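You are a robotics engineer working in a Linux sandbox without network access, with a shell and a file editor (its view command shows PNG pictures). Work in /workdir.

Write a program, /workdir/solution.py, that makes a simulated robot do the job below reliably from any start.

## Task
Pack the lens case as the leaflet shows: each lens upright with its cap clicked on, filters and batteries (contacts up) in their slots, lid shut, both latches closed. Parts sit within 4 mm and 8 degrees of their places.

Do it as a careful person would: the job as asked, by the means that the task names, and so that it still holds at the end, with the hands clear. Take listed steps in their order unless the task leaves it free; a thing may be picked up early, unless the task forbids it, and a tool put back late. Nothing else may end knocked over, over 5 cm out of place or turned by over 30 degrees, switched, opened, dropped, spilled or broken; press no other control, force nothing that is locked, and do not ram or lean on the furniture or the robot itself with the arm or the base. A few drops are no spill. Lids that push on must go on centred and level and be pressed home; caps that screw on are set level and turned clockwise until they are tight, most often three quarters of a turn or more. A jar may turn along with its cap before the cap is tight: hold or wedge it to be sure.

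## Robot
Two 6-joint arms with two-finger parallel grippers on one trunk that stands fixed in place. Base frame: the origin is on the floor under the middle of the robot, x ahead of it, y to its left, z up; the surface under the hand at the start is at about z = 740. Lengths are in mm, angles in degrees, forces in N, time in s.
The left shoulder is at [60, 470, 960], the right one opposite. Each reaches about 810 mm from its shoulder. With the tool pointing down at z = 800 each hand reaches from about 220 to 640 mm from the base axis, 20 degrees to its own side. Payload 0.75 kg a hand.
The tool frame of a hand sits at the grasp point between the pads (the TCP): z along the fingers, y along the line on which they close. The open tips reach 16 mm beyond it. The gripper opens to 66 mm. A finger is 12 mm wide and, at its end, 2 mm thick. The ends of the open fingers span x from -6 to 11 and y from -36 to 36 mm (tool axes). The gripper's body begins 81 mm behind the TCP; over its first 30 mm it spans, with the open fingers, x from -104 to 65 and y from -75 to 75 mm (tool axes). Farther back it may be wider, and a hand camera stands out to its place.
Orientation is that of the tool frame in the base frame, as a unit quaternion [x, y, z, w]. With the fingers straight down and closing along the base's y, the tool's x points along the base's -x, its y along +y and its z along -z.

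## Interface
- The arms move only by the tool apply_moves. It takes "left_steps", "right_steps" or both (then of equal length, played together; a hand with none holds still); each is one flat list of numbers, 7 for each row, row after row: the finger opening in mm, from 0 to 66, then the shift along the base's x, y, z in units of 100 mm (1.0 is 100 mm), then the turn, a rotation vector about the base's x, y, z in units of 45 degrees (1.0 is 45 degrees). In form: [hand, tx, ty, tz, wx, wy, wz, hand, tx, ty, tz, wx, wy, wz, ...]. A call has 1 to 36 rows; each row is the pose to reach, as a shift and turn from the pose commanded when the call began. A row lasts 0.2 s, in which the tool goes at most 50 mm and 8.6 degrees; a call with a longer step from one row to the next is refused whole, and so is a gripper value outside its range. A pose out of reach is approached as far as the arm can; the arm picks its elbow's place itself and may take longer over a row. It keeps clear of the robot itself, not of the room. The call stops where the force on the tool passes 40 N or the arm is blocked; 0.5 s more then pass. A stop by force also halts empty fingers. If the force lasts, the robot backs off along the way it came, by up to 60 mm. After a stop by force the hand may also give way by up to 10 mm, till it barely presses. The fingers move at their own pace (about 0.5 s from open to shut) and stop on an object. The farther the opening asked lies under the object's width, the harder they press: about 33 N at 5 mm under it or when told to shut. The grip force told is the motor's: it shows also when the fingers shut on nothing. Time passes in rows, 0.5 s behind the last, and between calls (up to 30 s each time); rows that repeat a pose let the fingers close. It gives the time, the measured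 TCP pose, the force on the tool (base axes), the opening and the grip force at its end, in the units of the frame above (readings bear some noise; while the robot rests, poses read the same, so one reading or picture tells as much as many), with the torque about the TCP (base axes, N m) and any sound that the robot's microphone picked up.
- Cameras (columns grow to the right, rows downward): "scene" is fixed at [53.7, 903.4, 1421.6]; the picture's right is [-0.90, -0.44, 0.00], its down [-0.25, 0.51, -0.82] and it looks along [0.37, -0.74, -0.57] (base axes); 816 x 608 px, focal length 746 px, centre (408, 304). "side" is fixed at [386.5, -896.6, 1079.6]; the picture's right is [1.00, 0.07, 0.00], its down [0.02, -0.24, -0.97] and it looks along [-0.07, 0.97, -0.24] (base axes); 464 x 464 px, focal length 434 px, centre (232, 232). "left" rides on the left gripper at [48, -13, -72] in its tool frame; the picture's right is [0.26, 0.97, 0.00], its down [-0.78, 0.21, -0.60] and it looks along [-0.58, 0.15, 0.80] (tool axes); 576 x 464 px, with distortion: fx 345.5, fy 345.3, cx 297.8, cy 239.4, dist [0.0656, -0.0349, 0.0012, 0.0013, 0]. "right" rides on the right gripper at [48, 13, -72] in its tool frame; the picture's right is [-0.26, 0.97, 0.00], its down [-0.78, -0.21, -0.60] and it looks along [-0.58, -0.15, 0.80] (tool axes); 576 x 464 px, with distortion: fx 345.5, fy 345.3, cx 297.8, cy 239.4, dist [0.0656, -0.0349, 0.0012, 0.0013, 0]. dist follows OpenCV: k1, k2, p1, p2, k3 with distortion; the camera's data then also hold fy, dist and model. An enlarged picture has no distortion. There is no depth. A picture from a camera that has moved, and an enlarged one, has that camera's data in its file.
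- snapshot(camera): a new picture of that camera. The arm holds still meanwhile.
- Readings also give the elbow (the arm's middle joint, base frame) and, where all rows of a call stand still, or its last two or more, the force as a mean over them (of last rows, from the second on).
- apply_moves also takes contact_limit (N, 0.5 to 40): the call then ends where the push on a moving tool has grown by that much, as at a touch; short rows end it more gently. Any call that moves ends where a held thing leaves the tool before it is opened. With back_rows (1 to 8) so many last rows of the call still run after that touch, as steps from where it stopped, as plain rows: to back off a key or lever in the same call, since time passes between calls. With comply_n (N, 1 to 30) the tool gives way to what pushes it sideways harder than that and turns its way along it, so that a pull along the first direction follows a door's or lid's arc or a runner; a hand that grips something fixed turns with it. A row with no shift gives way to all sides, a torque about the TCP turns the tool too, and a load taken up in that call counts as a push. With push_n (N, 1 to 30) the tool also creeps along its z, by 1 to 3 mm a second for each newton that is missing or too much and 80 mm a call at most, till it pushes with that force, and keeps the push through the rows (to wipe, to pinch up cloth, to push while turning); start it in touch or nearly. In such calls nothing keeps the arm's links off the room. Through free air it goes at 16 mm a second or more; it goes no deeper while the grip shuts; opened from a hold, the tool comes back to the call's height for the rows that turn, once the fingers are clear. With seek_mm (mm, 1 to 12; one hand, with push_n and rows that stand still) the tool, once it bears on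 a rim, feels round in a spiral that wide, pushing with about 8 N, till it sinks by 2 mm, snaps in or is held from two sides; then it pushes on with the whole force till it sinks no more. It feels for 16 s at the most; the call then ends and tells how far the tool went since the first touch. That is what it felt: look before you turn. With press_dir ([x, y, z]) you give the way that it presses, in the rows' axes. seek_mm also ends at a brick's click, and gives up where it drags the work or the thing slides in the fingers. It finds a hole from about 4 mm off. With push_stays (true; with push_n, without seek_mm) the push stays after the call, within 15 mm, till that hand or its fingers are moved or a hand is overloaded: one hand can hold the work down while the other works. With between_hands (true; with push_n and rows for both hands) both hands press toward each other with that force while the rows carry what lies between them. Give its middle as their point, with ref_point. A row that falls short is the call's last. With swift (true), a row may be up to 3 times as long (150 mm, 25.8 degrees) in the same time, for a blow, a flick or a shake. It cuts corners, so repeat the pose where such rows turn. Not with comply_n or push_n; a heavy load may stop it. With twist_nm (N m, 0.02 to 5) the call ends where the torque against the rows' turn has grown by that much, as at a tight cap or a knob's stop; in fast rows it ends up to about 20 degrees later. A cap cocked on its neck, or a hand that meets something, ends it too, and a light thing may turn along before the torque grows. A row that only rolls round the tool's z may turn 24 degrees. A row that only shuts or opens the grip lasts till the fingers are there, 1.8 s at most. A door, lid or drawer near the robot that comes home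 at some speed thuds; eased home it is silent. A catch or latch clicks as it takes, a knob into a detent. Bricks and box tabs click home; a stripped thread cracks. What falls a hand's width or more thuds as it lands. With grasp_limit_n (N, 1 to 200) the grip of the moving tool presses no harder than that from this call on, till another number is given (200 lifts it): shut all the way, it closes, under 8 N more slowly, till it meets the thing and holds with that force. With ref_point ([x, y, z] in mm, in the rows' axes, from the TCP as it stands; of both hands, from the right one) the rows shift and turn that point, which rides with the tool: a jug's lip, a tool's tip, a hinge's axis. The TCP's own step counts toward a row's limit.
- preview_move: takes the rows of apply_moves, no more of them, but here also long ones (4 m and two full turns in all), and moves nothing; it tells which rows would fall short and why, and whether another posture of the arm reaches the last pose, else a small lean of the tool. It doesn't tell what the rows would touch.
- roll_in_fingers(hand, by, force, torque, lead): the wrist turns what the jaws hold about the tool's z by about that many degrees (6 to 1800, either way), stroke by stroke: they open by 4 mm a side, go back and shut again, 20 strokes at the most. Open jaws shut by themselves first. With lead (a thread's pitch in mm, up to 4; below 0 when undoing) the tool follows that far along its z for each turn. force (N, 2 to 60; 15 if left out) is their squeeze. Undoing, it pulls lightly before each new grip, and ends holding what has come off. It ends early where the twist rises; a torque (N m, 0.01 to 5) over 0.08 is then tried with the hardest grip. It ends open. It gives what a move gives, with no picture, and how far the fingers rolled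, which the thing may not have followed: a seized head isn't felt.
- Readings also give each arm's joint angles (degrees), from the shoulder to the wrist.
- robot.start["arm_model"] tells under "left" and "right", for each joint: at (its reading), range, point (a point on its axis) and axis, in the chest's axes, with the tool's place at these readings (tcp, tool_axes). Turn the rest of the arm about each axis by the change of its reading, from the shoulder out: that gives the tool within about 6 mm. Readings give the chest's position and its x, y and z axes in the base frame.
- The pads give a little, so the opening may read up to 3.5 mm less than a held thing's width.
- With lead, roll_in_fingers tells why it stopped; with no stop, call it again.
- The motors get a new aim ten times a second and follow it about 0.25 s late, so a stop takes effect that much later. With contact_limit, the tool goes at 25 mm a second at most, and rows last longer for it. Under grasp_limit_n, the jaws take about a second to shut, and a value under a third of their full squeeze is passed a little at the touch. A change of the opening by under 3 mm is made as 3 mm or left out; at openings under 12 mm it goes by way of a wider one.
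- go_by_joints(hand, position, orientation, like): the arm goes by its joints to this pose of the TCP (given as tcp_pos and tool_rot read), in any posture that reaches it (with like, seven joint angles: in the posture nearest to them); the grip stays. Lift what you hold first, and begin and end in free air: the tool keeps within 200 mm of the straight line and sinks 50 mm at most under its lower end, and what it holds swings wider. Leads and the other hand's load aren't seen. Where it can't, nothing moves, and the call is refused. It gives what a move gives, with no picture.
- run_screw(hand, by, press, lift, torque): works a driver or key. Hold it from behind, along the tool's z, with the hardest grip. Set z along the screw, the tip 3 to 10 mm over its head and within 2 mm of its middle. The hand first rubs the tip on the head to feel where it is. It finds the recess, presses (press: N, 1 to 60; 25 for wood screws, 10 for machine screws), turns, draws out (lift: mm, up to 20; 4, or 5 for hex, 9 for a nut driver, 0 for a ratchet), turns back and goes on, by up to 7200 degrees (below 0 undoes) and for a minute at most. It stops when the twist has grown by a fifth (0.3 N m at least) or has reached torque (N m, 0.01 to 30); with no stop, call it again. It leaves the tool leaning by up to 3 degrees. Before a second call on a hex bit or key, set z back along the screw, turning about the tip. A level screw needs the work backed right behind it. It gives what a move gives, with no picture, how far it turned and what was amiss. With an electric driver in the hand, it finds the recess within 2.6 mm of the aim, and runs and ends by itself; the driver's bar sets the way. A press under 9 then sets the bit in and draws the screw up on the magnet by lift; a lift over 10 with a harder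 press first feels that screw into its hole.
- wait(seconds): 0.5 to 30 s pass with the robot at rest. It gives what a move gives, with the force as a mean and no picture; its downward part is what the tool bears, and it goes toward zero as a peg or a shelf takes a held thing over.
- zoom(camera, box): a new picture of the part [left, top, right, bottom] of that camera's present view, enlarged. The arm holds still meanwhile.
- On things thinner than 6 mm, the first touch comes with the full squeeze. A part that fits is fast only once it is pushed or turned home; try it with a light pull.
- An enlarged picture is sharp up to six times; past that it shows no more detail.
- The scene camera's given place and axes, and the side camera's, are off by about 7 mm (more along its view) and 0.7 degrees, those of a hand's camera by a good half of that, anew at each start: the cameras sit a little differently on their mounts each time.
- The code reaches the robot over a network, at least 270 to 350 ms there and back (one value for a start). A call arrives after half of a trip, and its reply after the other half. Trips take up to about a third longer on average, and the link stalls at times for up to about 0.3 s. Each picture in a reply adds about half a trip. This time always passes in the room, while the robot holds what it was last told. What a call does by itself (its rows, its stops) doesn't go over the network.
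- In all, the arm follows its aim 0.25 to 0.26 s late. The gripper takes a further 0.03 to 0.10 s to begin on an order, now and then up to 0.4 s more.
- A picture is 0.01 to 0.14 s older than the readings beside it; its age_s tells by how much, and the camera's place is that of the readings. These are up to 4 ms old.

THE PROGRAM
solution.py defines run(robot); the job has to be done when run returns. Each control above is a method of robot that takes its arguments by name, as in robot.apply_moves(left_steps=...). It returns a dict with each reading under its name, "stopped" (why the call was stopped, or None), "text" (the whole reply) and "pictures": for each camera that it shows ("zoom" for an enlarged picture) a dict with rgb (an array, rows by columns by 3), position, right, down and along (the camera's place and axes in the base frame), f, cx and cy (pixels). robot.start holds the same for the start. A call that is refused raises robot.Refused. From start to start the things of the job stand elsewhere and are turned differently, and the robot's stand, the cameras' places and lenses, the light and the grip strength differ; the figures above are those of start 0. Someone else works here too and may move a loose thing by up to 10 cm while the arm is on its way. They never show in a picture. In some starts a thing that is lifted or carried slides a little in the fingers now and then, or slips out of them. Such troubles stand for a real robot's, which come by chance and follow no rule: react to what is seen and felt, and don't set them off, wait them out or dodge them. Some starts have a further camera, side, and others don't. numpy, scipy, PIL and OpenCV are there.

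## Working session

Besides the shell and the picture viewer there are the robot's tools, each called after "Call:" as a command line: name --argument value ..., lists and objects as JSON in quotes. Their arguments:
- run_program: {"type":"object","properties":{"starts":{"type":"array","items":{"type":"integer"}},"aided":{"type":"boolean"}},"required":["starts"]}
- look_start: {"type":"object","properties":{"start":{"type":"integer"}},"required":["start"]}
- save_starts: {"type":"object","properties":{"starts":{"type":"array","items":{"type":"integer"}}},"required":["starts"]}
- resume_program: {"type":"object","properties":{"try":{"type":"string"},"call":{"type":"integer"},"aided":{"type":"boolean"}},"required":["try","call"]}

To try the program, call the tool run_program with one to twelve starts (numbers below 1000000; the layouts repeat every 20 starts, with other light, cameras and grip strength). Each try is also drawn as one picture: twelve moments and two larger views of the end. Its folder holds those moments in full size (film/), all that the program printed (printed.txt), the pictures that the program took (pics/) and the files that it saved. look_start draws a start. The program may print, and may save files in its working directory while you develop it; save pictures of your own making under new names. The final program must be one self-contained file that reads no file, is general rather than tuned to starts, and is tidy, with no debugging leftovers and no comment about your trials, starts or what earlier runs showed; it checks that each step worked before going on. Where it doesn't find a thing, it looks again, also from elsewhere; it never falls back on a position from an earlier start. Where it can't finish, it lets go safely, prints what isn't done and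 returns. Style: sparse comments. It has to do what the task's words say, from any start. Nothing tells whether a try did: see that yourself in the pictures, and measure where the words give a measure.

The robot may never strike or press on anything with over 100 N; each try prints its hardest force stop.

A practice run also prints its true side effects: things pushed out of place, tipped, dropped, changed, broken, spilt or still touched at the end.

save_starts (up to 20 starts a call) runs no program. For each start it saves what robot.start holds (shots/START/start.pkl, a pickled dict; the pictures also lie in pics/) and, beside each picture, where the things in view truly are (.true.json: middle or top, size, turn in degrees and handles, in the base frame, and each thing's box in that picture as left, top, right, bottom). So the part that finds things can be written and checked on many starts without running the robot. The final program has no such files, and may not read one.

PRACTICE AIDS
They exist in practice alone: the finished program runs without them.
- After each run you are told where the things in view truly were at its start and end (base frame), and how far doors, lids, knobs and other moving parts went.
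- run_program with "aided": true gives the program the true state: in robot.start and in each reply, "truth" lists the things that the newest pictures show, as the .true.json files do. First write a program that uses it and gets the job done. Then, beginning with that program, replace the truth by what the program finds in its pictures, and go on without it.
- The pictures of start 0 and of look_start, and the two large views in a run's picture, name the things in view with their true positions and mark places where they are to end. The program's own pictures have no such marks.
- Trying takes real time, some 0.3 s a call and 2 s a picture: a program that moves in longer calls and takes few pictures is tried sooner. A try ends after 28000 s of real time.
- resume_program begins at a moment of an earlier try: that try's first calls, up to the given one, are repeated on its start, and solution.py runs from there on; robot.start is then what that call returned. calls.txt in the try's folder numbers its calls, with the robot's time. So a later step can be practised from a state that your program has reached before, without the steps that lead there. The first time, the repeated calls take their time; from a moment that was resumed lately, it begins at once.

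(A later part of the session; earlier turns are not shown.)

```bash
cd /workdir; cat src/gripper.py src/kit.py src/calib.py src/parts.py
```

```text
import numpy as np
from shapes import *

OPEN = 66.0
TIP = np.array([3.9, 0.0, 16.0])


def finger_outline(width):
    parts = []
    for s in (-1, 1):
        y = s * (width / 2 - 0.13)
        back, front = np.array([-0.98, y, 16]), np.array([8.84, y, 16])
        outer = front + (0, s * 2.13, 0)
        parts += [segment(back, back + 56 * np.array([-0.36, s * 0.1, -1]), (-1, -s, 0), 2.5, 1.5, colour=-GREY),
                  segment(outer, outer + 31 * np.array([0.2, s * 0.44, -1]), (1, s * 0.3, 0.5), 2, 1.5, colour=-GREY),
                  segment(back, front, (0, -s, 0.3), 1, 1, colour=-GREY)]
    return join(parts)


def finger_section(width, side, z):
    """Corners of a finger's cross-section at tool height z."""
    d = 16 - z
    y = width / 2 - 0.13
    return np.array([[x, side * (y + t), z] for x in (-1 - 0.36 * d, 8.9 + 0.2 * d) for t in (0.1 * d, min(2.2 + 0.44 * d, 30))])


def finger_hulls(width):
    hulls = []
    for s in (-1, 1):
        hulls.append(np.concatenate([finger_section(width, s, z) for z in (16, -45, -66)]))
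        shoulder = [(20, -40), (28.5, -53), (29.5, -58), (27, -63), (19, -68), (17, -80), (-20, -68)]
        hulls.append(np.array([[x, s * (width / 2 + t), z] for x, z in shoulder for t in (5.5, 18, 31)]))
    return hulls


def finger_points(width):
    pts = []
    for s in (-1, 1):
        for z in (16, 11, 5, -2, -10, -20, -31, -43, -55, -67):
            c = finger_section(width, s, z)
            pts += [c, (c[:2] + c[2:]) / 2]
    return np.concatenate(pts)


# The rail, the wrist, the bracket on its two levels, and the camera.
BODY = np.concatenate([block(*b).points(18) for b in (
    ((-22, -76, -112), (24, 76, -81)), ((-36, -28, -215), (26, 28, -112)), ((-106, -23, -150), (-40, 23, -104)),
    ((-132, -23, -145), (-92, 23, -97)), ((32, -26, -98), (66, 26, -66)))])


def fit_mount(view, width, given):
    """The camera's pose on the gripper, from the fingers' edges."""
    info = np.diag([1 / 16] * 3 + [1 / 0.09] * 3)
    best = (-1, given)
    for shift in np.random.default_rng(0).normal(size=(24, 3)) * (3, 3, 5):
        view.T = given @ pose(None, shift)
        for reach, scales in ((16, [16, 12, 8, 6, 4]), (4, [4, 3, 2, 2])):
            (view.T,), _, (score,) = fit([(Matches(view, finger_outline(width), reach), 0, None)], [view.T], [given],
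                                         info, scales)
        if score > best[0]:
            best = (score, view.T)
    return best[1]
import cv2
import numpy as np
from scipy.linalg import block_diag
from gripper import *

# The world frame is the mat's: its origin lies under the middle of the case as first seen, x points to the hinge.
TABLE, RACK, FLOOR, FOAM, RIM, LID = -11.0, 14.0, 8.0, 40.0, 45.0, 45.0
CASE = np.array([90.0, 145.0])
MAT = np.array([[-123.3, -397.9], [163.3, 397.9]])
HINGE = np.array([92.0, 0.0, RIM])
LID_OPEN, LATCH_OPEN = 100.0, 75.0
LATCHES = {"left": 85.0, "right": -85.0}
LENS_HOLES = {"green": (103.0, 23.0), "blue": (41.0, 25.5), "yellow": (-27.0, 28.0), "red": (-101.0, 30.5)}
FILTER_SLOTS = {"amber": 112.0, "blue": 70.0, "grey": 28.0}
BATTERY_SLOTS = (-40.0, -100.0)
RACK_SLOTS = (-215.0, -265.0, -315.0)
LENS_ROW, TAG_ROW, SLOT_ROW, RACK_ROW = 28.0, 71.0, -50.0, -75.0
TINT = {"green": (-1, 1, -1), "blue": (-1, 0, 2), "yellow": (2, 1, -1), "red": (2, -1, -1), "amber": (2, 0.5, -1),
        "grey": (1, 1, 1)}
RACK_SOLID = block((-107, -337, 0), (-43, -193, RACK))
FOAM_SOLID = block((*-CASE, 0), (*CASE, FOAM))
LID_SOLID = block((-182, -145, 0), (-2, 145, LID))
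LATCH_SOLID = block((-2, -15, 0), (2, 15, 45))


def lid_pose(angle):
    return pose(ry(angle), HINGE)


def latch_pose(side, angle):
    return pose(ry(-angle), (-98, LATCHES[side], 23))


def kit_outlines():
    holes, marks, mat = [], [], []
    for colour, (y, r) in LENS_HOLES.items():
        holes.append(circle((LENS_ROW, y, FOAM), r, 44, colour=-GREY))
        marks.append(rectangle((TAG_ROW, y, FOAM + 0.1), 5.05 * X, 12.05 * Y, 2.5, colour=TINT[colour]))
    for colour, y in FILTER_SLOTS.items():
        holes.append(rectangle((SLOT_ROW, y, FOAM), 25.9 * X, 4.5 * Y, 4, colour=-GREY))
        marks.append(rectangle((SLOT_ROW, y - 14, FOAM + 0.1), 13.05 * X, 5.05 * Y, 2.5, colour=TINT[colour]))
    for y in BATTERY_SLOTS:
        holes.append(rectangle((SLOT_ROW, y, FOAM), 20 * X, 11.5 * Y, 4, colour=-GREY))
    rim = rectangle((0, 0, 44.4), 86.3 * X, 141.3 * Y, 5, 14, colour=np.negative(TINT["yellow"]), weight=0.4)
    for x in np.linspace(-108.1, 148.1, 14):
        mat.append(segment((x, -377.9, 0), (x, 377.9, 0), X, 9, colour=GREY, ridge=True, weight=0.6))
    for y in np.linspace(-377.9, 377.9, 39):
        mat.append(segment((-108.1, y, 0), (148.1, y, 0), Y, 9, colour=GREY, ridge=True, weight=0.6))
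    middle, half = MAT.mean(0), (MAT[1] - MAT[0]) / 2
    mat.append(rectangle((*middle, 0), half[0] * X, half[1] * Y, 6, 3, colour=(-1, 0.6, 1), weight=0.5))
    return join(holes), join(marks + [rim]), join(mat)


HOLES, MARKS, MAT_LINES = kit_outlines()


def case_outline(eye):
    """The edges in the open case that can show from a place in its frame."""
    ray = eye - HOLES.P
    return join([HOLES[np.sum(ray * HOLES.out, 1) < -0.08 * ray[:, 2]], MARKS])


def track(view, cov, case, case_spread, solids, case_open):
    """Corrects view.T and the case's pose by their edges; gives that pose, the camera's information and two scores."""
    priors = [view.T, case]
    prior_info = block_diag(np.linalg.inv(cov), np.diag((case_spread * np.array([1, 1, 0.01, 0.01, 0.01, 0.3])) ** -2))
    draws = np.random.default_rng(0).multivariate_normal(np.zeros(6), cov, 60)
    probe = view.on_plane(view.c + np.array([[0, 0], [-150, -120], [150, -120]]), 0)
    spread = np.sqrt(np.mean([(view.project(probe, nudged(view.T, d)) - view.project(probe)) ** 2 for d in draws[:20]]))
    reach = min(12, 4 + 2.5 * spread + 3 * case_spread)
    clouds = [s.points(60) for s in solids]
    hidden = [view.cover(clouds + [block((*-CASE, 0), (*CASE, RIM)).moved(case).points(60)], 4), view.cover(clouds, 3)]
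    outlines = [MAT_LINES[view.inside(view.project(MAT_LINES.P), -5 * spread)]]
    if case_open:
        outlines.append(case_outline(carry(inv(case), view.eye)))
    best = None
    for k in range(int(np.clip((spread / 2) ** 2, 1, 60))):
        poses = [nudged(priors[0], draws[k] * (k > 0)), case]
        for every, far, scales in ((2, reach, np.geomspace(reach, 3, 6)), (1, 4, [3, 2, 1.5, 1.5])):
            view.T = poses[0]
            links = [(Matches(view, o[::every], far, B, mask), 0, body)
                     for o, B, mask, body in zip(outlines, (np.eye(4), poses[1]), hidden, (None, 1))]
            poses, info, scores = fit(links, poses, priors, prior_info, scales)
        off = np.concatenate([difference(*pair) for pair in zip(poses, priors)])
        merit = sum(scores) - off @ prior_info @ off / 2
        if best is None or merit > best[0]:
            best = (merit, poses, info, scores + [0.0])
    _, (view.T, case), info, scores = best
    camera_info = info[:6, :6] - info[:6, 6:] @ np.linalg.solve((info + prior_info)[6:, 6:], info[6:, :6])
    return case, camera_info, scores[0], scores[1]


def find_case(view, height):
    """The case's pose in the frame of view.T from its row of four colour tags, or None; height is the mat's."""
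    hue, sat, value = cv2.split(cv2.cvtColor(cv2.GaussianBlur(view.img, (0, 0), 0.7) / 255, cv2.COLOR_RGB2HSV))
    masks = {"green": (hue > 80) & (hue < 165) & (sat > 0.27), "blue": (hue > 200) & (hue < 250) & (sat > 0.27),
             "yellow": (hue > 26) & (hue < 60) & (sat > 0.55), "red": ((hue < 13) | (hue > 340)) & (sat > 0.55)}
    spots = {}
    for colour, mask in masks.items():
        _, _, stats, middles = cv2.connectedComponentsWithStats(np.uint8(mask & (value > 0.1)))
        P = view.on_plane(middles, height + FOAM)
        area = stats[:, 4] * (np.linalg.norm(P - view.eye, axis=1) / view.f[0]) ** 2
        spots[colour] = P[(area > 100) & (area < 600)] @ np.array([1, 1j, 0])
    tags = {colour: TAG_ROW + 1j * y for colour, (y, _) in LENS_HOLES.items()}
    best = (2.0, None)
    for a, b in (("green", "red"), ("green", "yellow"), ("blue", "red")):
        for pa in spots[a]:
            for pb in spots[b]:
                k = (pb - pa) / (tags[b] - tags[a])
                origin = pa - k * tags[a]
                misses = [np.abs(spots[c] - origin - k * tags[c]).min(initial=99) for c in tags]
                score = sum(max(0, 1 - miss / 8) for miss in misses)
                if 0.8 < abs(k) < 1.25 and score > best[0]:
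                    best = (score, (k, origin))
    if best[1] is None:
        return None
    k, origin = best[1]
    on_foam = view.eye + (np.array([origin.real, origin.imag, height + FOAM]) - view.eye) / abs(k)
    return pose(rz(np.degrees(np.angle(k))), on_foam - FOAM * UP)
import numpy as np
from kit import *


class Calibration:
    """What the pictures tell of one arm's true pose: its stand, its joints' offsets and its camera's mount."""
    SPREAD = np.array([12, 12, 8, 0.3, 0.3, 3.0] + [1.0, 1.2, 1.2, 2.0, 2.0, 2.0] + [1.2] * 3 + [0.25] * 3)
    WOBBLE = np.diag([0.5, 0.5, 0.5, 0.14, 0.14, 0.1]) ** 2

    def __init__(self, chain, mount):
        self.chain, self.mount = chain, mount
        self.restart(np.eye(4))

    def restart(self, stand):
        self.stand, self.x, self.cov = stand, np.zeros(18), np.diag(self.SPREAD ** 2)
        self.seen, self.fix = [], None

    def base(self):
        return nudged(self.stand, self.x[:6])

    def seat(self):
        return self.mount @ pose(rot(np.radians(self.x[15:])), self.x[12:15])

    def camera(self, q):
        """The camera's pose at readings q, and its derivatives by the unknowns."""
        B = self.base()
        T, axes, points = self.chain.frames(q + self.x[6:12])
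        C = B @ T @ self.seat()
        turns = np.concatenate([np.eye(3), axes @ B[:3, :3].T, C[:3, :3].T])
        about = np.concatenate([[B[:3, 3]] * 3, carry(B, points), [C[:3, 3]] * 3])
        J = np.zeros((6, 18))
        J[:3, :3], J[:3, 12:15] = np.eye(3), C[:3, :3]
        J[:, np.r_[3:12, 15:18]] = np.column_stack([np.radians(np.cross(turns, C[:3, 3] - about)), turns]).T
        return C, J

    def expect(self, q):
        C, J = self.camera(q)
        return C, J @ self.cov @ J.T + 2 * self.WOBBLE

    def learn(self, q, C, info):
        self.seen = self.seen[-70:] + [(q, C, info - info @ np.linalg.solve(info + np.linalg.inv(self.WOBBLE), info))]
        for _ in range(2):
            H, b = np.diag(self.SPREAD ** -2), -self.x / self.SPREAD ** 2
            for q_seen, C_seen, W in self.seen:
                model, J = self.camera(q_seen)
                r = difference(C_seen, model)
                W = W / (1 + r @ W @ r / 30)
                H, b = H + J.T @ W @ J, b + J.T @ W @ r
            self.cov = np.linalg.inv(H)
            self.x = self.x + self.cov @ b
        self.fix = None
        tool = self.tool(q)
        self.fix = (tool, difference(C @ inv(self.mount), tool))

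    def local(self, T):
        """What the last picture showed beyond the model; it fades with the distance from there."""
        if self.fix is None:
            return np.zeros(6)
        at, fix = self.fix
        return fix * np.exp(-np.sum((T[:3, 3] - at[:3, 3]) ** 2) / 120 ** 2 - angle_between(T, at) ** 2 / 30 ** 2)

    def tool(self, q):
        T = self.base() @ self.chain.fk(q + self.x[6:12]) @ self.seat() @ inv(self.mount)
        return nudged(T, self.local(T))

    def joints(self, T, near=None):
        T = nudged(T, -self.local(T))
        q = self.chain.ik(inv(self.base()) @ T @ self.mount @ inv(self.seat()), near)
        return None if q is None else q - self.x[6:12]
import numpy as np
from calib import *

# Colours as (log red/green, log blue/green, log brightness) against the mat's: middle and spread.
COLOURS = {"black": [((0.2, -0.1, -0.85), (0.06, 0.07, 0.33)), ((0.04, -0.02, -1.5), (0.12, 0.12, 0.42))],
           "green": [((-0.3, -0.42, -0.45), (0.13, 0.11, 0.45))], "blue": [((-0.1, 0.29, -0.25), (0.09, 0.1, 0.45))],
           "yellow": [((0.42, -0.85, -0.1), (0.08, 0.3, 0.4))], "red": [((0.9, -0.15, -0.3), (0.2, 0.08, 0.45))],
           "amber": [((0.7, -0.75, -0.05), (0.14, 0.25, 0.35))], "grey": [((0.19, -0.12, -0.1), (0.05, 0.06, 0.33))],
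           "mat": [((0, 0, -0.1), (0.045, 0.045, 0.35))]}
COLOUR_INDEX = {name: k for k, name in enumerate(COLOURS)}
FOAM_COLOUR = (0.18, -0.08, -0.36)


def log_colour(rgb):
    c = np.log(rgb + 2.5)
    return np.stack([c[..., 0] - c[..., 1], c[..., 2] - c[..., 1], np.log(rgb.mean(-1) + 2.5)], -1)


def colour_maps(view, white):
    """For each colour and pixel, at half size and with a border: +1 where it has that colour, -1 where not, 0 unseen."""
    x = log_colour(cv2.resize(view.img, None, fx=0.5, fy=0.5, interpolation=cv2.INTER_AREA)) - np.float32(white)
    near = np.array([np.max([np.exp(-0.5 * np.sum(((x - np.float32(m)) / np.float32(s)) ** 2, -1)) for m, s in blobs], 0)
                     for blobs in COLOURS.values()])
    maps = (2.2 * near / (near + near[-1] + 0.1) - 1) * (1 - view.blind[::2, ::2][:x.shape[0], :x.shape[1]])
    return np.pad(np.float32(maps), ((0, 0), (1, 1), (1, 1)))


class Kind:
    """The shape and the looks of a part; its z points up when it is packed, its x is its thinnest way."""

    def __init__(self, family, colour, half, body, paint, contour):
        self.family, self.colour, self.half, self.contour = family, colour, np.array(half, float), contour
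        self.round = family in ("lens", "cap")
        self.solid = Solid(np.eye(4), half, self.round)
        self.hull = self.solid.points(6)
        P, normals, area = self.skin()
        colours = np.array([COLOUR_INDEX[paint(p, n) or body] for p, n in zip(P, normals)])
        self.body = COLOUR_INDEX[body]
        halo = Contour().drum(half[0], -half[2], half[2], 14, 25) if self.round else Contour().box(self.half, 17)
        self.probes = np.float32(np.vstack([P, halo.all.P + 4.5 * unit(halo.a + halo.b)]))
        self.probe_colours = np.r_[colours, np.full(len(halo.a), self.body)]
        self.facing = np.float32(normals * (area * np.where(colours == self.body, 1, 2.5))[:, None])
        self.halo = np.float32([halo.a, halo.b])

    def skin(self):
        """Points spread over the surface, with their normals and areas."""
        r, h, P, normals, area = self.half[0], self.half[2], [], [], []
        if self.round:
            rows = int(np.ceil(h / 5))
            for z in np.linspace(h - min(9, h / 2), 4 - h, rows) if rows > 2 else [1.5]:
                ring = circle((0, 0, z), r, 14)
                P, normals, area = P + [ring.P], normals + [ring.out], area + [np.full(14, 0.9 * r * h / rows)]
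            for end in (UP, -UP):
                for share, n, part in ((0.2, 3, 0.12), (0.48, 9, 0.26), (0.8, 14, 0.62)):
                    P, normals = P + [circle(end * h, share * r, n).P], normals + [np.tile(end, (n, 1))]
                    area.append(np.full(n, np.pi * r * r * part / n))
        else:
            counts = np.ceil(self.half / 5.5)
            ticks = [((np.arange(n) + 0.5) * 2 / n - 1) * size for n, size in zip(counts, self.half)]
            for k, normal in enumerate(np.vstack([np.eye(3), -np.eye(3)])):
                face = [[normal[j] * self.half[j]] if j == k % 3 else ticks[j] for j in range(3)]
                P.append(np.stack(np.meshgrid(*face), -1).reshape(-1, 3))
                normals.append(np.tile(normal, (len(P[-1]), 1)))
                area.append(np.full(len(P[-1]), np.prod(np.delete(2 * self.half / counts, k % 3))))
        return np.vstack(P), np.vstack(normals), np.concatenate(area)

    def evidence(self, view, R, p):
        """How well a picture's colours bear out poses with turns R and places p (-1 to 1), and the share in sight."""
        to_eye = np.float32(unit(np.einsum("hij,hi->hj", R, view.eye - p)))
        skin = np.maximum(to_eye @ self.facing.T, 0)
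        halo = np.float32((to_eye @ self.halo[0].T) * (to_eye @ self.halo[1].T) < 0)
        weights = np.hstack([0.65 * skin / skin.sum(1, keepdims=True), -0.35 * halo / (halo.sum(1, keepdims=True) + 0.1)])
        C = view.T[:3, :3]
        Q = np.float32(C.T @ R) @ self.probes.T + np.float32((p - view.eye) @ C)[:, :, None]
        depth = np.maximum(Q[:, 2], 1)
        u, v = (np.clip(Q[:, k] / depth * np.float32(view.f[k] / 2) + np.float32(view.c[k] / 2 + 1.25), 0,
                        view.maps.shape[2 - k] - 1).astype(np.int32) for k in (0, 1))
        found = view.maps[self.probe_colours, v, u]
        return np.sum(weights * found, 1), np.sum(np.abs(weights) * (found != 0), 1)


def lens_kind(colour, r, length):
    h = length / 2
    contour = Contour().drum(r - 0.6, -h, h, 48, 4)
    for z, side in ((h - 4, UP), (h - 14, -UP)):
        ring = circle((0, 0, z), r - 0.6, 40)
        contour.mark(Outline(ring.P, ring.D, side, colour=TINT[colour]), ring.out)
    ring = circle((0, 0, 8.5 - h), r - 0.6, 30)
    contour.mark(Outline(ring.P, ring.D, UP, colour=GREY, ridge=True, weight=0.5), ring.out)
    contour.mark(circle((0, 0, h), r - 3.6, 30, colour=-GREY, weight=0.5), UP)
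    contour.mark(circle((0, 0, h - 2.5), r - 6.5, 40), UP)
    return Kind("lens", colour, (r, r, h), "black", lambda p, n: colour if h - 14 < p[2] < h - 4 else None, contour)


def cap_kind(colour, r):
    contour = Contour().drum(r - 0.3, -2.5, 4.5, 48, 9).mark(circle((0, 0, 5.5), 0.62 * r, 48, colour=TINT[colour]), UP)
    return Kind("cap", colour, (r, r, 5.5), "black",
                lambda p, n: colour if n[2] > 0.5 and np.hypot(*p[:2]) < 0.6 * r else None, contour)


def filter_kind(colour):
    half = np.array([3.5, 25, 25])
    return Kind("filter", colour, half, colour, lambda p, n: None, Contour().box(half, 2.5, 0.8, 1, crease=0.6))


def battery_kind():
    half = np.array([10.5, 19, 28])
    contour = Contour().box(half, 2.5, 2.0)
    for y in (-9, -3, 3, 9):
        contour.mark(rectangle((0, y, 28), 4.5 * X, 1.5 * Y, 2.5, 0.4, colour=TINT["yellow"]), UP)
    for face in (X, -X):
        contour.mark(rectangle(10.5 * face + 5 * UP, 15 * Y, 14 * UP, 3, colour=GREY), face)

    def paint(p, n):
        if n[2] > 0.5 and abs(p[1]) < 10:
            return None
        return "grey" if abs(n[0]) > 0.5 and abs(p[1]) < 15 and -9 < p[2] < 19 else None
    return Kind("battery", "", half, "black", paint, contour)


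LENS_SIZES = {"green": (22.0, 50.0), "blue": (24.5, 56.0), "yellow": (27.0, 62.0), "red": (29.5, 68.0)}
KINDS = [lens_kind(colour, *size) for colour, size in LENS_SIZES.items()] \
    + [cap_kind(colour, size[0]) for colour, size in LENS_SIZES.items()] \
    + [filter_kind(colour) for colour in FILTER_SLOTS] + [battery_kind()] * 2


def refit(kind, views, T, cov, solids, reach=8.0, start=None):
    """A part's pose near T from its edges in the views; also the share of them that is matched, and that in sight."""
    info, B = np.linalg.inv(cov), T if start is None else start
    for far, scales in ((reach, np.geomspace(reach, 3, 5)), (4, [3, 2, 1.5, 1.5])):
        links, sight = [], 0.0
        for view in views:
            whole = kind.contour.seen_from(carry(inv(B), view.eye))
            outline = whole[view.sees(carry(B, whole.P), solids)]
            links.append((Matches(view, outline, far, B), None, 0))
            sight += outline.weight.sum() / whole.weight.sum()
        (B,), _, scores = fit(links, [B], [T], info, scales)
    return B, sum(scores) / (sum(m.weight.sum() for m, _, _ in links) + 3), sight
```

```bash
cd /workdir; cat src/hand.py src/plan.py exp/lab.py
```

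```text
import numpy as np
from calib import *


def blend(A, B, s):
    return pose(rot(s * rotvec(B[:3, :3] @ A[:3, :3].T)) @ A[:3, :3], A[:3, 3] + s * (B[:3, 3] - A[:3, 3]))


def apart(A, B):
    """Distance between two poses in mm, a degree counting as five."""
    return max(float(np.linalg.norm(A[:3, 3] - B[:3, 3])), 5 * angle_between(A, B))


class OutOfReach(Exception):
    pass


class Hand:
    """One arm. Its aims allow for the sag and drag of its soft joints; poses are true ones in the kit's frame."""
    SAG = np.array([0, 0.137, 0.175, 1.0, 0.4, 0])
    DRAG = np.array([0.18, 0.6, 0.45, 0.22, 0.05, 0.22])
    GIVE = np.degrees(1 / np.array([43, 265, 227, 10.4, 37, 10.4]))
    HOOK = np.array([0.6, 0, 0, -1.0, 0, 1.2])

    def __init__(self, robot, side):
        start = robot.start
        self.robot, self.side = robot, side
        self.chain = Chain(start["arm_model"][side], np.array(start["chest position"]))
        self.grip, self.load, self.bias = OPEN, 0.0, np.zeros(6)
        self.take(robot.wait(seconds=1.0))
        self.lose_aim()
        view = View(robot.snapshot(camera=side)["pictures"][side])
        self.given = inv(self.chain.fk(self.q)) @ view.read
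        self.calib = Calibration(self.chain, fit_mount([(view, self.width)], self.given)[0])

    def take(self, reply):
        def get(name):
            return np.array(reply[f"{self.side}_{name}"])
        q = get("joint angles")[Chain.ORDER]
        T, axes, points = self.chain.frames(q)
        J = np.vstack([np.radians(np.cross(axes, T[:3, 3] - points)).T, axes.T, 1.3 * np.eye(6)])
        miss = difference(pose(Rotation.from_quat(get("tool_rot")).as_matrix(), get("tcp_pos")), T)
        self.q = q + np.linalg.lstsq(J, np.r_[miss, np.zeros(6)], rcond=None)[0]
        self.width, self.squeeze, self.force = float(get("grip_width")), float(get("gripper_force")), get("force")
        self.reply = reply

    @property
    def T(self):
        return self.calib.tool(self.q)

    def lose_aim(self):
        self.aim, self.synced = self.chain.fk(self.q), False

    def torques(self, q, point, force):
        _, axes, points = self.chain.frames(q)
        return np.sum(axes * np.cross((point - points) / 1000, force), 1)

    def sag(self, q):
        T, axes, points = self.chain.frames(q)
        shoulder, elbow, wrist = points[1:4]
        masses = np.array([(shoulder + elbow) / 2, (elbow + wrist) / 2, wrist + T[:3, :3] @ (-10, 0, 70), T[:3, 3]])
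        torques = np.einsum("jc,mjc->mj", axes, np.cross((masses[:, None] - points) / 1000, -9.81 * UP))
        own = 0.8 * torques[0] * (np.arange(6) < 2) + 0.85 * torques[1] * (np.arange(6) < 3) + 0.95 * torques[2]
        return self.SAG * own + self.GIVE * self.load * torques[3] - self.bias

    def joints(self, T, near=None):
        q = self.calib.joints(T, self.q if near is None else near)
        if q is None or self.chain.slack(q) < 2.5:
            raise OutOfReach
        return q

    def line(self, poses, q=None):
        """Joint readings along straight lines through the poses."""
        path = [self.q if q is None else q]
        A = self.calib.tool(path[0])
        for B in poses:
            n = int(apart(A, B) / 10) + 1
            for k in range(1, n + 1):
                path.append(self.joints(blend(A, B, k / n), path[-1]))
            A = B

    def timed(self, path, speed=35, fine=False, push=None):
        """Joint aims, one for each row, that take the readings along a path; fine ones end very gently."""
        poses = [self.chain.fk(q) for q in path]
        s = np.cumsum([0] + [apart(a, b) + 1e-6 for a, b in zip(poses, poses[1:])])
        left, marks = 0.0, [s[-1]]
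        while True:
            braked = max(min(0.16 + 1.1 * left ** 0.5, 5.5), 0.5 * left - 7) if fine else 3 + 0.7 * left
            left += min(speed, braked, 5 + 0.45 * (s[-1] - left))
            if left >= s[-1] - 0.5:
                break
            marks.insert(0, s[-1] - left)
        at = np.array([0.0] + marks)
        qs = np.stack([np.interp(at, s, path[:, j]) for j in range(6)], 1)
        ways = np.tanh(np.diff(qs, axis=0) / np.maximum(np.diff(at), 1e-3)[:, None] / 0.012)
        self.goal = qs[-1]
        return [q - self.sag(q) + self.DRAG * way for q, way in zip(qs[1:], ways)]

    def send(self, aims, **options):
        """Plays joint aims as rows; tells whether they ran to their end."""
        poses, last = [], self.aim
        for T in map(self.chain.fk, aims):
            n = int(apart(last, T) / 42) + 1
            poses += [blend(last, T, k / n) for k in range(1, n + 1)]
            last = T
        cut = (len(poses) - 1) % 36 + 1
        while poses:
            rows = []
            for T in poses[:cut]:
                d = difference(T, self.aim)
                rows += [self.grip, *(d[:3] / 100), *(d[3:] / 45)]
            self.take(self.robot.apply_moves(**{self.side + "_steps": [float(v) for v in rows]}, **options))
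            self.aim, poses, cut = poses[cut - 1], poses[cut:], 36
            if self.reply["stopped"] or "short by" in self.reply["text"]:
                self.lose_aim()
                return False
        return True

    def follow(self, path, speed=35, fine=False, **options):
        return self.send(self.timed(path, speed, fine), **options)

    def move(self, *poses, **options):
        return self.follow(self.line(poses), **options)

    def descent(self, T, height, along=UP, near=None):
        """A path down to T on which the joints that would stand still come in early, always from one side."""
        path = self.line([T], self.joints(shifted(T, height * along), near))
        s = np.linspace(0, 1, 17)
        path = np.stack([np.interp(s, np.linspace(0, 1, len(path)), path[:, j]) for j in range(6)], 1)
        return path + np.outer(np.maximum(0, 1 - s / 0.75) ** 1.5, self.HOOK)

    def adapt(self, gain=0.8):
        self.bias = np.clip(self.bias + gain * (self.goal - self.q), -1.5, 1.5)

    def settle(self, T, tolerance, tries=5, height=22, along=UP):
        """Small corrections stick in the joints, so each one is a hop and a new, smooth approach."""
        for _ in range(tries):
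            path = self.descent(T, height, along)
            up = self.timed(self.line([self.calib.tool(path[0])]), 14)
            self.send(up + up[-1:] + self.timed(path, 14, True))
            miss = self.T[:3, 3] - T[:3, 3]
            deep = miss @ along
            if np.linalg.norm(miss - deep * along) < tolerance and abs(deep) < 1 + tolerance:
                return True
            self.adapt()
        return False

    def jump(self, q):
        T, like = self.chain.fk(q - self.sag(q)), np.zeros(7)
        like[Chain.ORDER] = q
        self.take(self.robot.go_by_joints(hand=self.side, position=T[:3, 3].tolist(), like=like.tolist(),
                                          orientation=Rotation.from_matrix(T[:3, :3]).as_quat().tolist()))
        self.aim, self.synced = T, True

    def fingers(self, grip, **options):
        self.grip = grip
        self.take(self.robot.apply_moves(**{self.side + "_steps": [float(grip)] + [0.0] * 6}, **options))

    def picture(self):
        view = View(self.robot.snapshot(camera=self.side)["pictures"][self.side])
        self.q = self.chain.ik(view.read @ inv(self.given), self.q)
        view.q, view.width = self.q, self.width
        view.T = self.T @ self.calib.mount
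        return view
import numpy as np
from hand import *

PINCH = np.array([3.9, 0.0, 12.0])


def furniture(hand):
    """What stands fixed: table, mat, case, latches, leaflet, and the robot's own platform."""
    solids = [block((-400, -900, -200), (900, 1200, TABLE)), block((*MAT[0], TABLE), (*MAT[1], 0)),
              block((*-CASE, 0), (*CASE, FOAM)), block((-112, -345, 0), (-38, -185, 16))]
    for s in (-1, 1):
        solids += [block((88 * s - 2, -145, 0), (88 * s + 2, 145, RIM)), block((-90, 143 * s - 2, 0), (90, 143 * s + 2, RIM)),
                   block((-140, 85 * s - 17, 15), (-90, 85 * s + 17, 38))]
    solids.append(Solid(pose(ry(22), (180, 420, TABLE)) @ pose(None, (50, 0, 165)), (50, 290, 165)))
    platform = block((-400, -800, 600), (168, 800, 823))
    return solids + [platform.at(hand.calib.base() @ platform.T)]


def nearest(pts, solids, far=40.0):
    low, high = pts.min(0), pts.max(0)
    middle, radius = (low + high) / 2, np.linalg.norm(high - low) / 2
    return min([far] + [s.distance(pts).min() for s in solids if s.distance(middle) < radius + far])


def body_points(hand, T, q):
    elbow, wrist = carry(hand.calib.base(), hand.chain.frames(q)[2][2:4])
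    return np.vstack([carry(T, BODY), np.linspace(wrist, elbow, 8) - 32 * UP])


def posture(hand, T):
    """Joint readings for a pose that leaves room to work, or None."""
    q = hand.calib.joints(T)
    if q is None or hand.chain.slack(q) < 7 or q[4] < 14 or abs(q[3]) > 115 or q[2] < 24:
        return None
    return q


def stance(hand, T, width, solids, rise=30.0):
    """How ill a pose suits the arm and its surroundings, coming down from above; None where it won't do."""
    q = posture(hand, T)
    if q is None or posture(hand, shifted(T, rise * UP)) is None:
        return None
    fingers = carry(T, finger_points(width))
    tips = nearest(np.vstack([fingers + h * UP for h in (0, rise / 2, rise)]), solids[2:])
    floor = nearest(fingers, solids[:2])
    if tips < 1 or floor < 0.3:
        return None
    body = body_points(hand, T, q)
    room = min(nearest(body, solids), nearest(body + rise * UP, solids))
    if room < 9:
        return None
    return 6 / min(tips, 8) + 40 / min(room - 5, 25) + abs(q[3]) / 60 + 25 / min(q[4], 45) + 60 / min(q[2], 50) \
        + 4 / min(hand.chain.slack(q), 20)


def route(hand, goal, solids, held=None):
    """Joint path to the readings goal: up, across and down, clear of the solids; held is in the tool's frame."""
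    ends = [hand.T, hand.calib.tool(goal)]
    carried = finger_points(hand.width)[::2]
    if held is not None:
        carried = np.vstack([carried, held.points(15)])

    def room(q):
        T = hand.calib.tool(q)
        return min(nearest(carry(T, carried), solids), nearest(body_points(hand, T, q), solids))

    def clear(path, needs):
        return all(hand.chain.slack(q) > 3 and room(q) > need for q, need in zip(path, np.broadcast_to(needs, len(path))))

    def climb(q, T, z, back):
        if z <= T[2, 3] + 5:
            return q[None]
        to_shoulder = unit((carry(hand.calib.base(), hand.chain.shoulder) - T[:3, 3]) * (1, 1, 0))
        rise = z - T[2, 3]
        stops = [shifted(T, min(rise, 60) * UP), shifted(T, rise * UP + back * max(0, rise - 60) * to_shoulder)]
        try:
            path = hand.line(stops, q)
        except OutOfReach:
            return None
        return path if path[:, 4].min() > 6 and clear(path[2::2], min(room(q), 8) - 3) else None

    def across(a, b):
        return np.linspace(a, b, int(np.abs(a - b).max() / 4) + 2)

    def level(path):
        """The same way with the tool turning about the vertical, as far as the arm can."""
        if held is None:
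            return path
        poses = [hand.calib.tool(q) for q in path]
        yaw = np.unwrap([np.arctan2(T[1, 1], T[0, 1]) for T in poses])
        first, last = (pose(rot(-yaw[k] * UP) @ poses[k][:3, :3]) for k in (0, -1))
        for share in (1.0, 0.6):
            better = [hand.calib.joints(blend(T, pose(rot(a * UP) @ blend(first, last, s)[:3, :3], T[:3, 3]), share), q)
                      for T, q, a, s in zip(poses, path, yaw, np.linspace(0, 1, len(path)))]
            if all(q is not None and q[4] > 10 and hand.chain.slack(q) > 3 for q in better):
                return np.array(better)
        return path

    options = sorted(((z, pull) for z in (0, 90, 120, 150, 190, 240, 310) for pull in (0, 70, 150)),
                     key=lambda o: sum(max(0, o[0] - T[2, 3]) for T in ends) + 1.2 * o[1])
    climbs = {}
    for margin in (22, 12):
        for z, pull in options:
            if z not in climbs:
                climbs[z] = [next((p for p in (climb(q, T, z, back) for back in (0, 0.6)) if p is not None), None)
                             for q, T in zip((hand.q, goal), ends)]
            up, down = climbs[z]
            if up is None or down is None:
                continue
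            middle = (up[-1] + down[-1]) / 2
            if pull:
                middle = hand.calib.joints(shifted(hand.calib.tool(middle), (-pull, 0, pull / 4)), middle)
                if middle is None:
                    continue
            over = level(np.vstack([across(up[-1], middle)[:-1], across(middle, down[-1])]))
            if clear(over[::-1], margin):
                return np.vstack([up[:-1], over, down[::-1][1:]])
    raise OutOfReach
import pickle,time
import numpy as np
from plan import *
LOG=[]
def dump(): pickle.dump(LOG,open('log.pkl','wb'))
class Spy:
    def __init__(s,r): s.r=r;s.start=r.start;s.Refused=r.Refused;s.truth={};s.n=0;s.see(r.start);s.start0=r.start if "arm_model" in r.start and "scene" in r.start.get("pictures",{}) else pickle.load(open("/workdir/shots/0/start.pkl","rb"))
    def see(s,r):
        if r.get('truth'): s.truth=r['truth']
    def __getattr__(s,k):
        def f(**kw):
            r=getattr(s.r,k)(**kw);s.see(r);s.n+=1
            LOG.append(dict(kind=k,n=s.n,kw=kw,r=r))
            extra=[l for l in r.get('text','').split('\n') if l and not l.startswith(('left_','right_','chest','time_s','truth','left joints allow','right joints allow'))]
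            if r.get('stopped') or (extra and k not in('snapshot','zoom')): print('   !!',s.n,k,r.get('stopped'),' | '.join(extra)[:300])
            return r
        return f
def note(**kw): LOG.append(dict(kind='note',**kw))
def P(x,y,z,h,t,s=0): return pose(tool_rot(h,t,s),(x,y,z))
def f1(a): return np.round(np.asarray(a,float),1).tolist()
def look(h,clouds=(),case_open=True,lid=100):
    v=h.picture()
    C,cov=h.calib.expect(v.q);v.T=C
    tool=C@inv(h.calib.mount)
    hidden=hull_mask(v,[carry(tool,c) for c in finger_hulls(v.width)]+[lid_solid(lid).points()]+list(clouds),4)
    info,score=track(v,C,cov,hidden,case_open)
    d=difference(v.T,C)
    if score>40: h.calib.learn(v.q,v.T,info)
    note(what='view',side=h.side,n=h.robot.n,T=v.T,mount=h.calib.mount,width=v.width,score=score,d=d)
    return v
def setup(h,other_done=False):
    s=1 if h.side=='left' else -1
    h.jump(h.chain.ik(P(380,20+s*30,960,-25*s,25)))
    v=h.picture();K=find_kit(v,751)
    h.calib.restart(inv(K))
    look(h)
    h.move(P(-20,-s*40,170,-70*s,30));look(h)
    h.move(P(-10,s*220,170,0,15));look(h)
    return K
def truth_parts(robot,origin):
    out={}
    for t in robot.truth:
        if 'size' in t:
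            n=t['name']
            if n in out: n+='2'
            out[n]=Solid(pose(rz(t['yaw']),np.array(t['centre'])-origin),np.array(t['size'])/2,'lens' in n and 'case' not in n)
    return out
ORIGIN=np.array([405,20,751.])
def solids(h,parts,skip=(),lid=100):
    return furniture(h)+[lid_solid(lid)]+[p for n,p in parts.items() if n not in skip and n!='lens case']
def travel(h,T,sol,held=None,height=0,fine=True):
    t=time.process_time()
    if not h.synced: h.jump(h.q)
    if height:
        d=h.descent(T,height,near=h.calib.joints(T));path=np.vstack([route(h,d[0],sol,held),d[1:]])
    else: path=route(h,h.calib.joints(T),sol,held)
    t=time.process_time()-t
    if t>1: print('  route time',round(t,1))
    return h.follow(path,fine=fine)
def G(p,phi,t):
    R=tool_rot(phi,t);return pose(R,np.array(p,float)-R@PINCH)
def best(h,p,tilts,w,sol,phis=range(0,360,10)):
    o=[(stance(h,G(p,a,t),w,sol),a,t) for a in phis for t in tilts]
    o=[x for x in o if x[0] is not None]
    return min(o) if o else None
def setup(h):
    s=1 if h.side=='left' else -1
    for x,t in ((390,36),(400,48),(330,30)):
        h.jump(h.chain.ik(P(x,40+s*30,970,-20*s,t)))
        v=h.picture();K=find_kit(v,751)
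        if K is not None: break
    h.calib.restart(inv(K))
    look(h)
    travel(h,P(-30,-s*20,170,-90*s,25),solids(h,{}),fine=False);look(h)
    travel(h,P(-10,s*220,170,0,15),solids(h,{}),fine=False);look(h)
    return K
def freeze(o):
    if isinstance(o,Spy): return ('@robot',)
    if isinstance(o,dict): return {k:freeze(v) for k,v in o.items()}
    if isinstance(o,(list,tuple)): return type(o)(freeze(v) for v in o)
    if type(o).__name__ in globals() and hasattr(o,'__dict__'): return ('@obj',type(o).__name__,freeze(o.__dict__))
    return o
def thaw(o,robot):
    if isinstance(o,tuple) and o and isinstance(o[0],str):
        if o[0]=='@robot': return robot
        if o[0]=='@obj':
            c=globals()[o[1]];x=c.__new__(c);x.__dict__.update(thaw(o[2],robot));return x
    if isinstance(o,dict): return {k:thaw(v,robot) for k,v in o.items()}
    if isinstance(o,(list,tuple)): return type(o)(thaw(v,robot) for v in o)
    return o
def checkpoint(robot,state):
    pickle.dump((robot.n,freeze(state)),open(f'ck{robot.n}.pkl','wb'));print('CHECKPOINT',robot.n)
def restore(robot,path):
    n,s=pickle.load(open('/workdir/runs/'+path,'rb'));robot.n=n
    return thaw(s,robot)
def tr(robot,*names): return [(t['name'][:8],t['centre'],t.get('tilt'),t.get('yaw',t.get('now'))) for t in robot.truth if t['name'] in names]
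def rel(h,T): return f1(h.T[:3,3]-T[:3,3])
def pick(h,parts,name,Gp,w,force,hover):
    p=parts[name];sol=solids(h,parts,[name])
    h.fingers(w)
    travel(h,shifted(Gp,(0,0,hover)),sol+[p],height=25);h.adapt(1);look(h)
    ok=h.settle(shifted(Gp,(0,0,hover)),1.0,3)
    h.move(Gp,speed=8,fine=True);a=rel(h,Gp)
    h.fingers(0,grasp_limit_n=force);print(' pick',name,ok,a,'shut',h.width,h.squeeze,rel(h,Gp),f1(h.force))
    look(h);held=p.at(inv(h.T)@p.T)
    return held
def hover(h,parts,name,held,H,tol=0.7):
    sol=solids(h,parts,[name])
    h.move(shifted(h.T,(0,0,40)))
    travel(h,shifted(H,(0,0,6)),sol,held,25);h.adapt(1)
    look(h,[held.at(h.T@held.T).points()])
    for k in range(4):
        ok=h.settle(H,tol,1);print('   settle',rel(h,H),(h.q-h.goal).round(2))
        if ok: break
    look(h,[held.at(h.T@held.T).points()])
    print(' hover',k,ok,rel(h,H),h.width,tr(h.robot,name.rstrip('2')),f1((h.T@held.T)[:3,3]+ORIGIN))
def enter(h,H,gap,depth,seek=5,push=6):
    h.move(shifted(H,(0,0,-gap-7)),speed=3);print(' down',rel(h,H),f1(h.force))
    if h.T[2,3]-H[2,3]>-gap-4:
        h.take(h.robot.apply_moves(**{h.side+'_steps':[0.]*7*3},push_n=push,seek_mm=seek,press_dir=[0,0,-1]));print(' seek',rel(h,H),f1(h.force));h.lose_aim()
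    if h.T[2,3]-H[2,3]>-gap-4: return False
    T=h.T;T[2,3]=H[2,3]-gap-depth;h.move(T,speed=6);print(' home',rel(h,H),f1(h.force))
    return True
def zoomat(h,cam,p,half=45):
    pic=h.robot.start0['pictures'][cam];v=View(pic);c=v.project(np.array(p)+ORIGIN)
    h.robot.zoom(camera=cam,box=[int(c[0]-half),int(c[1]-half),int(c[0]+half),int(c[1]+half)])
def press(h,T,F,rows=6,hold=2):
    q=h.joints(T);d=h.GIVE*h.torques(q,h.chain.fk(q)[:3,3],np.array(F,float))
    way=np.sign(d)
    return h.send([q-h.sag(q)+h.DRAG*way+d*min(1,(k+1)/rows) for k in range(rows+hold)])
def regiven(h):
    h.take(h.robot.wait(seconds=1.0));v=View(h.robot.snapshot(camera=h.side)['pictures'][h.side]);h.given=inv(h.chain.fk(h.q))@v.read
def park(h,parts,lid=100):
    travel(h,P(-80,420*(1 if h.side=='left' else -1),260,0,10,180),solids(h,parts,lid=lid),fine=False)
def resetup(h,parts):
    s=1 if h.side=='left' else -1
    h.calib.seen=[];h.calib.cov=h.calib.cov+np.diag(h.calib.SPREAD**2)*0.02
    for T in (P(-30,-s*20,170,-90*s,25),P(-20,s*60,170,-10*s,20),P(-10,s*220,170,0,15)):
        travel(h,T,solids(h,parts),fine=False);look(h,[p.points() for n,p in parts.items() if n!='lens case'])
```

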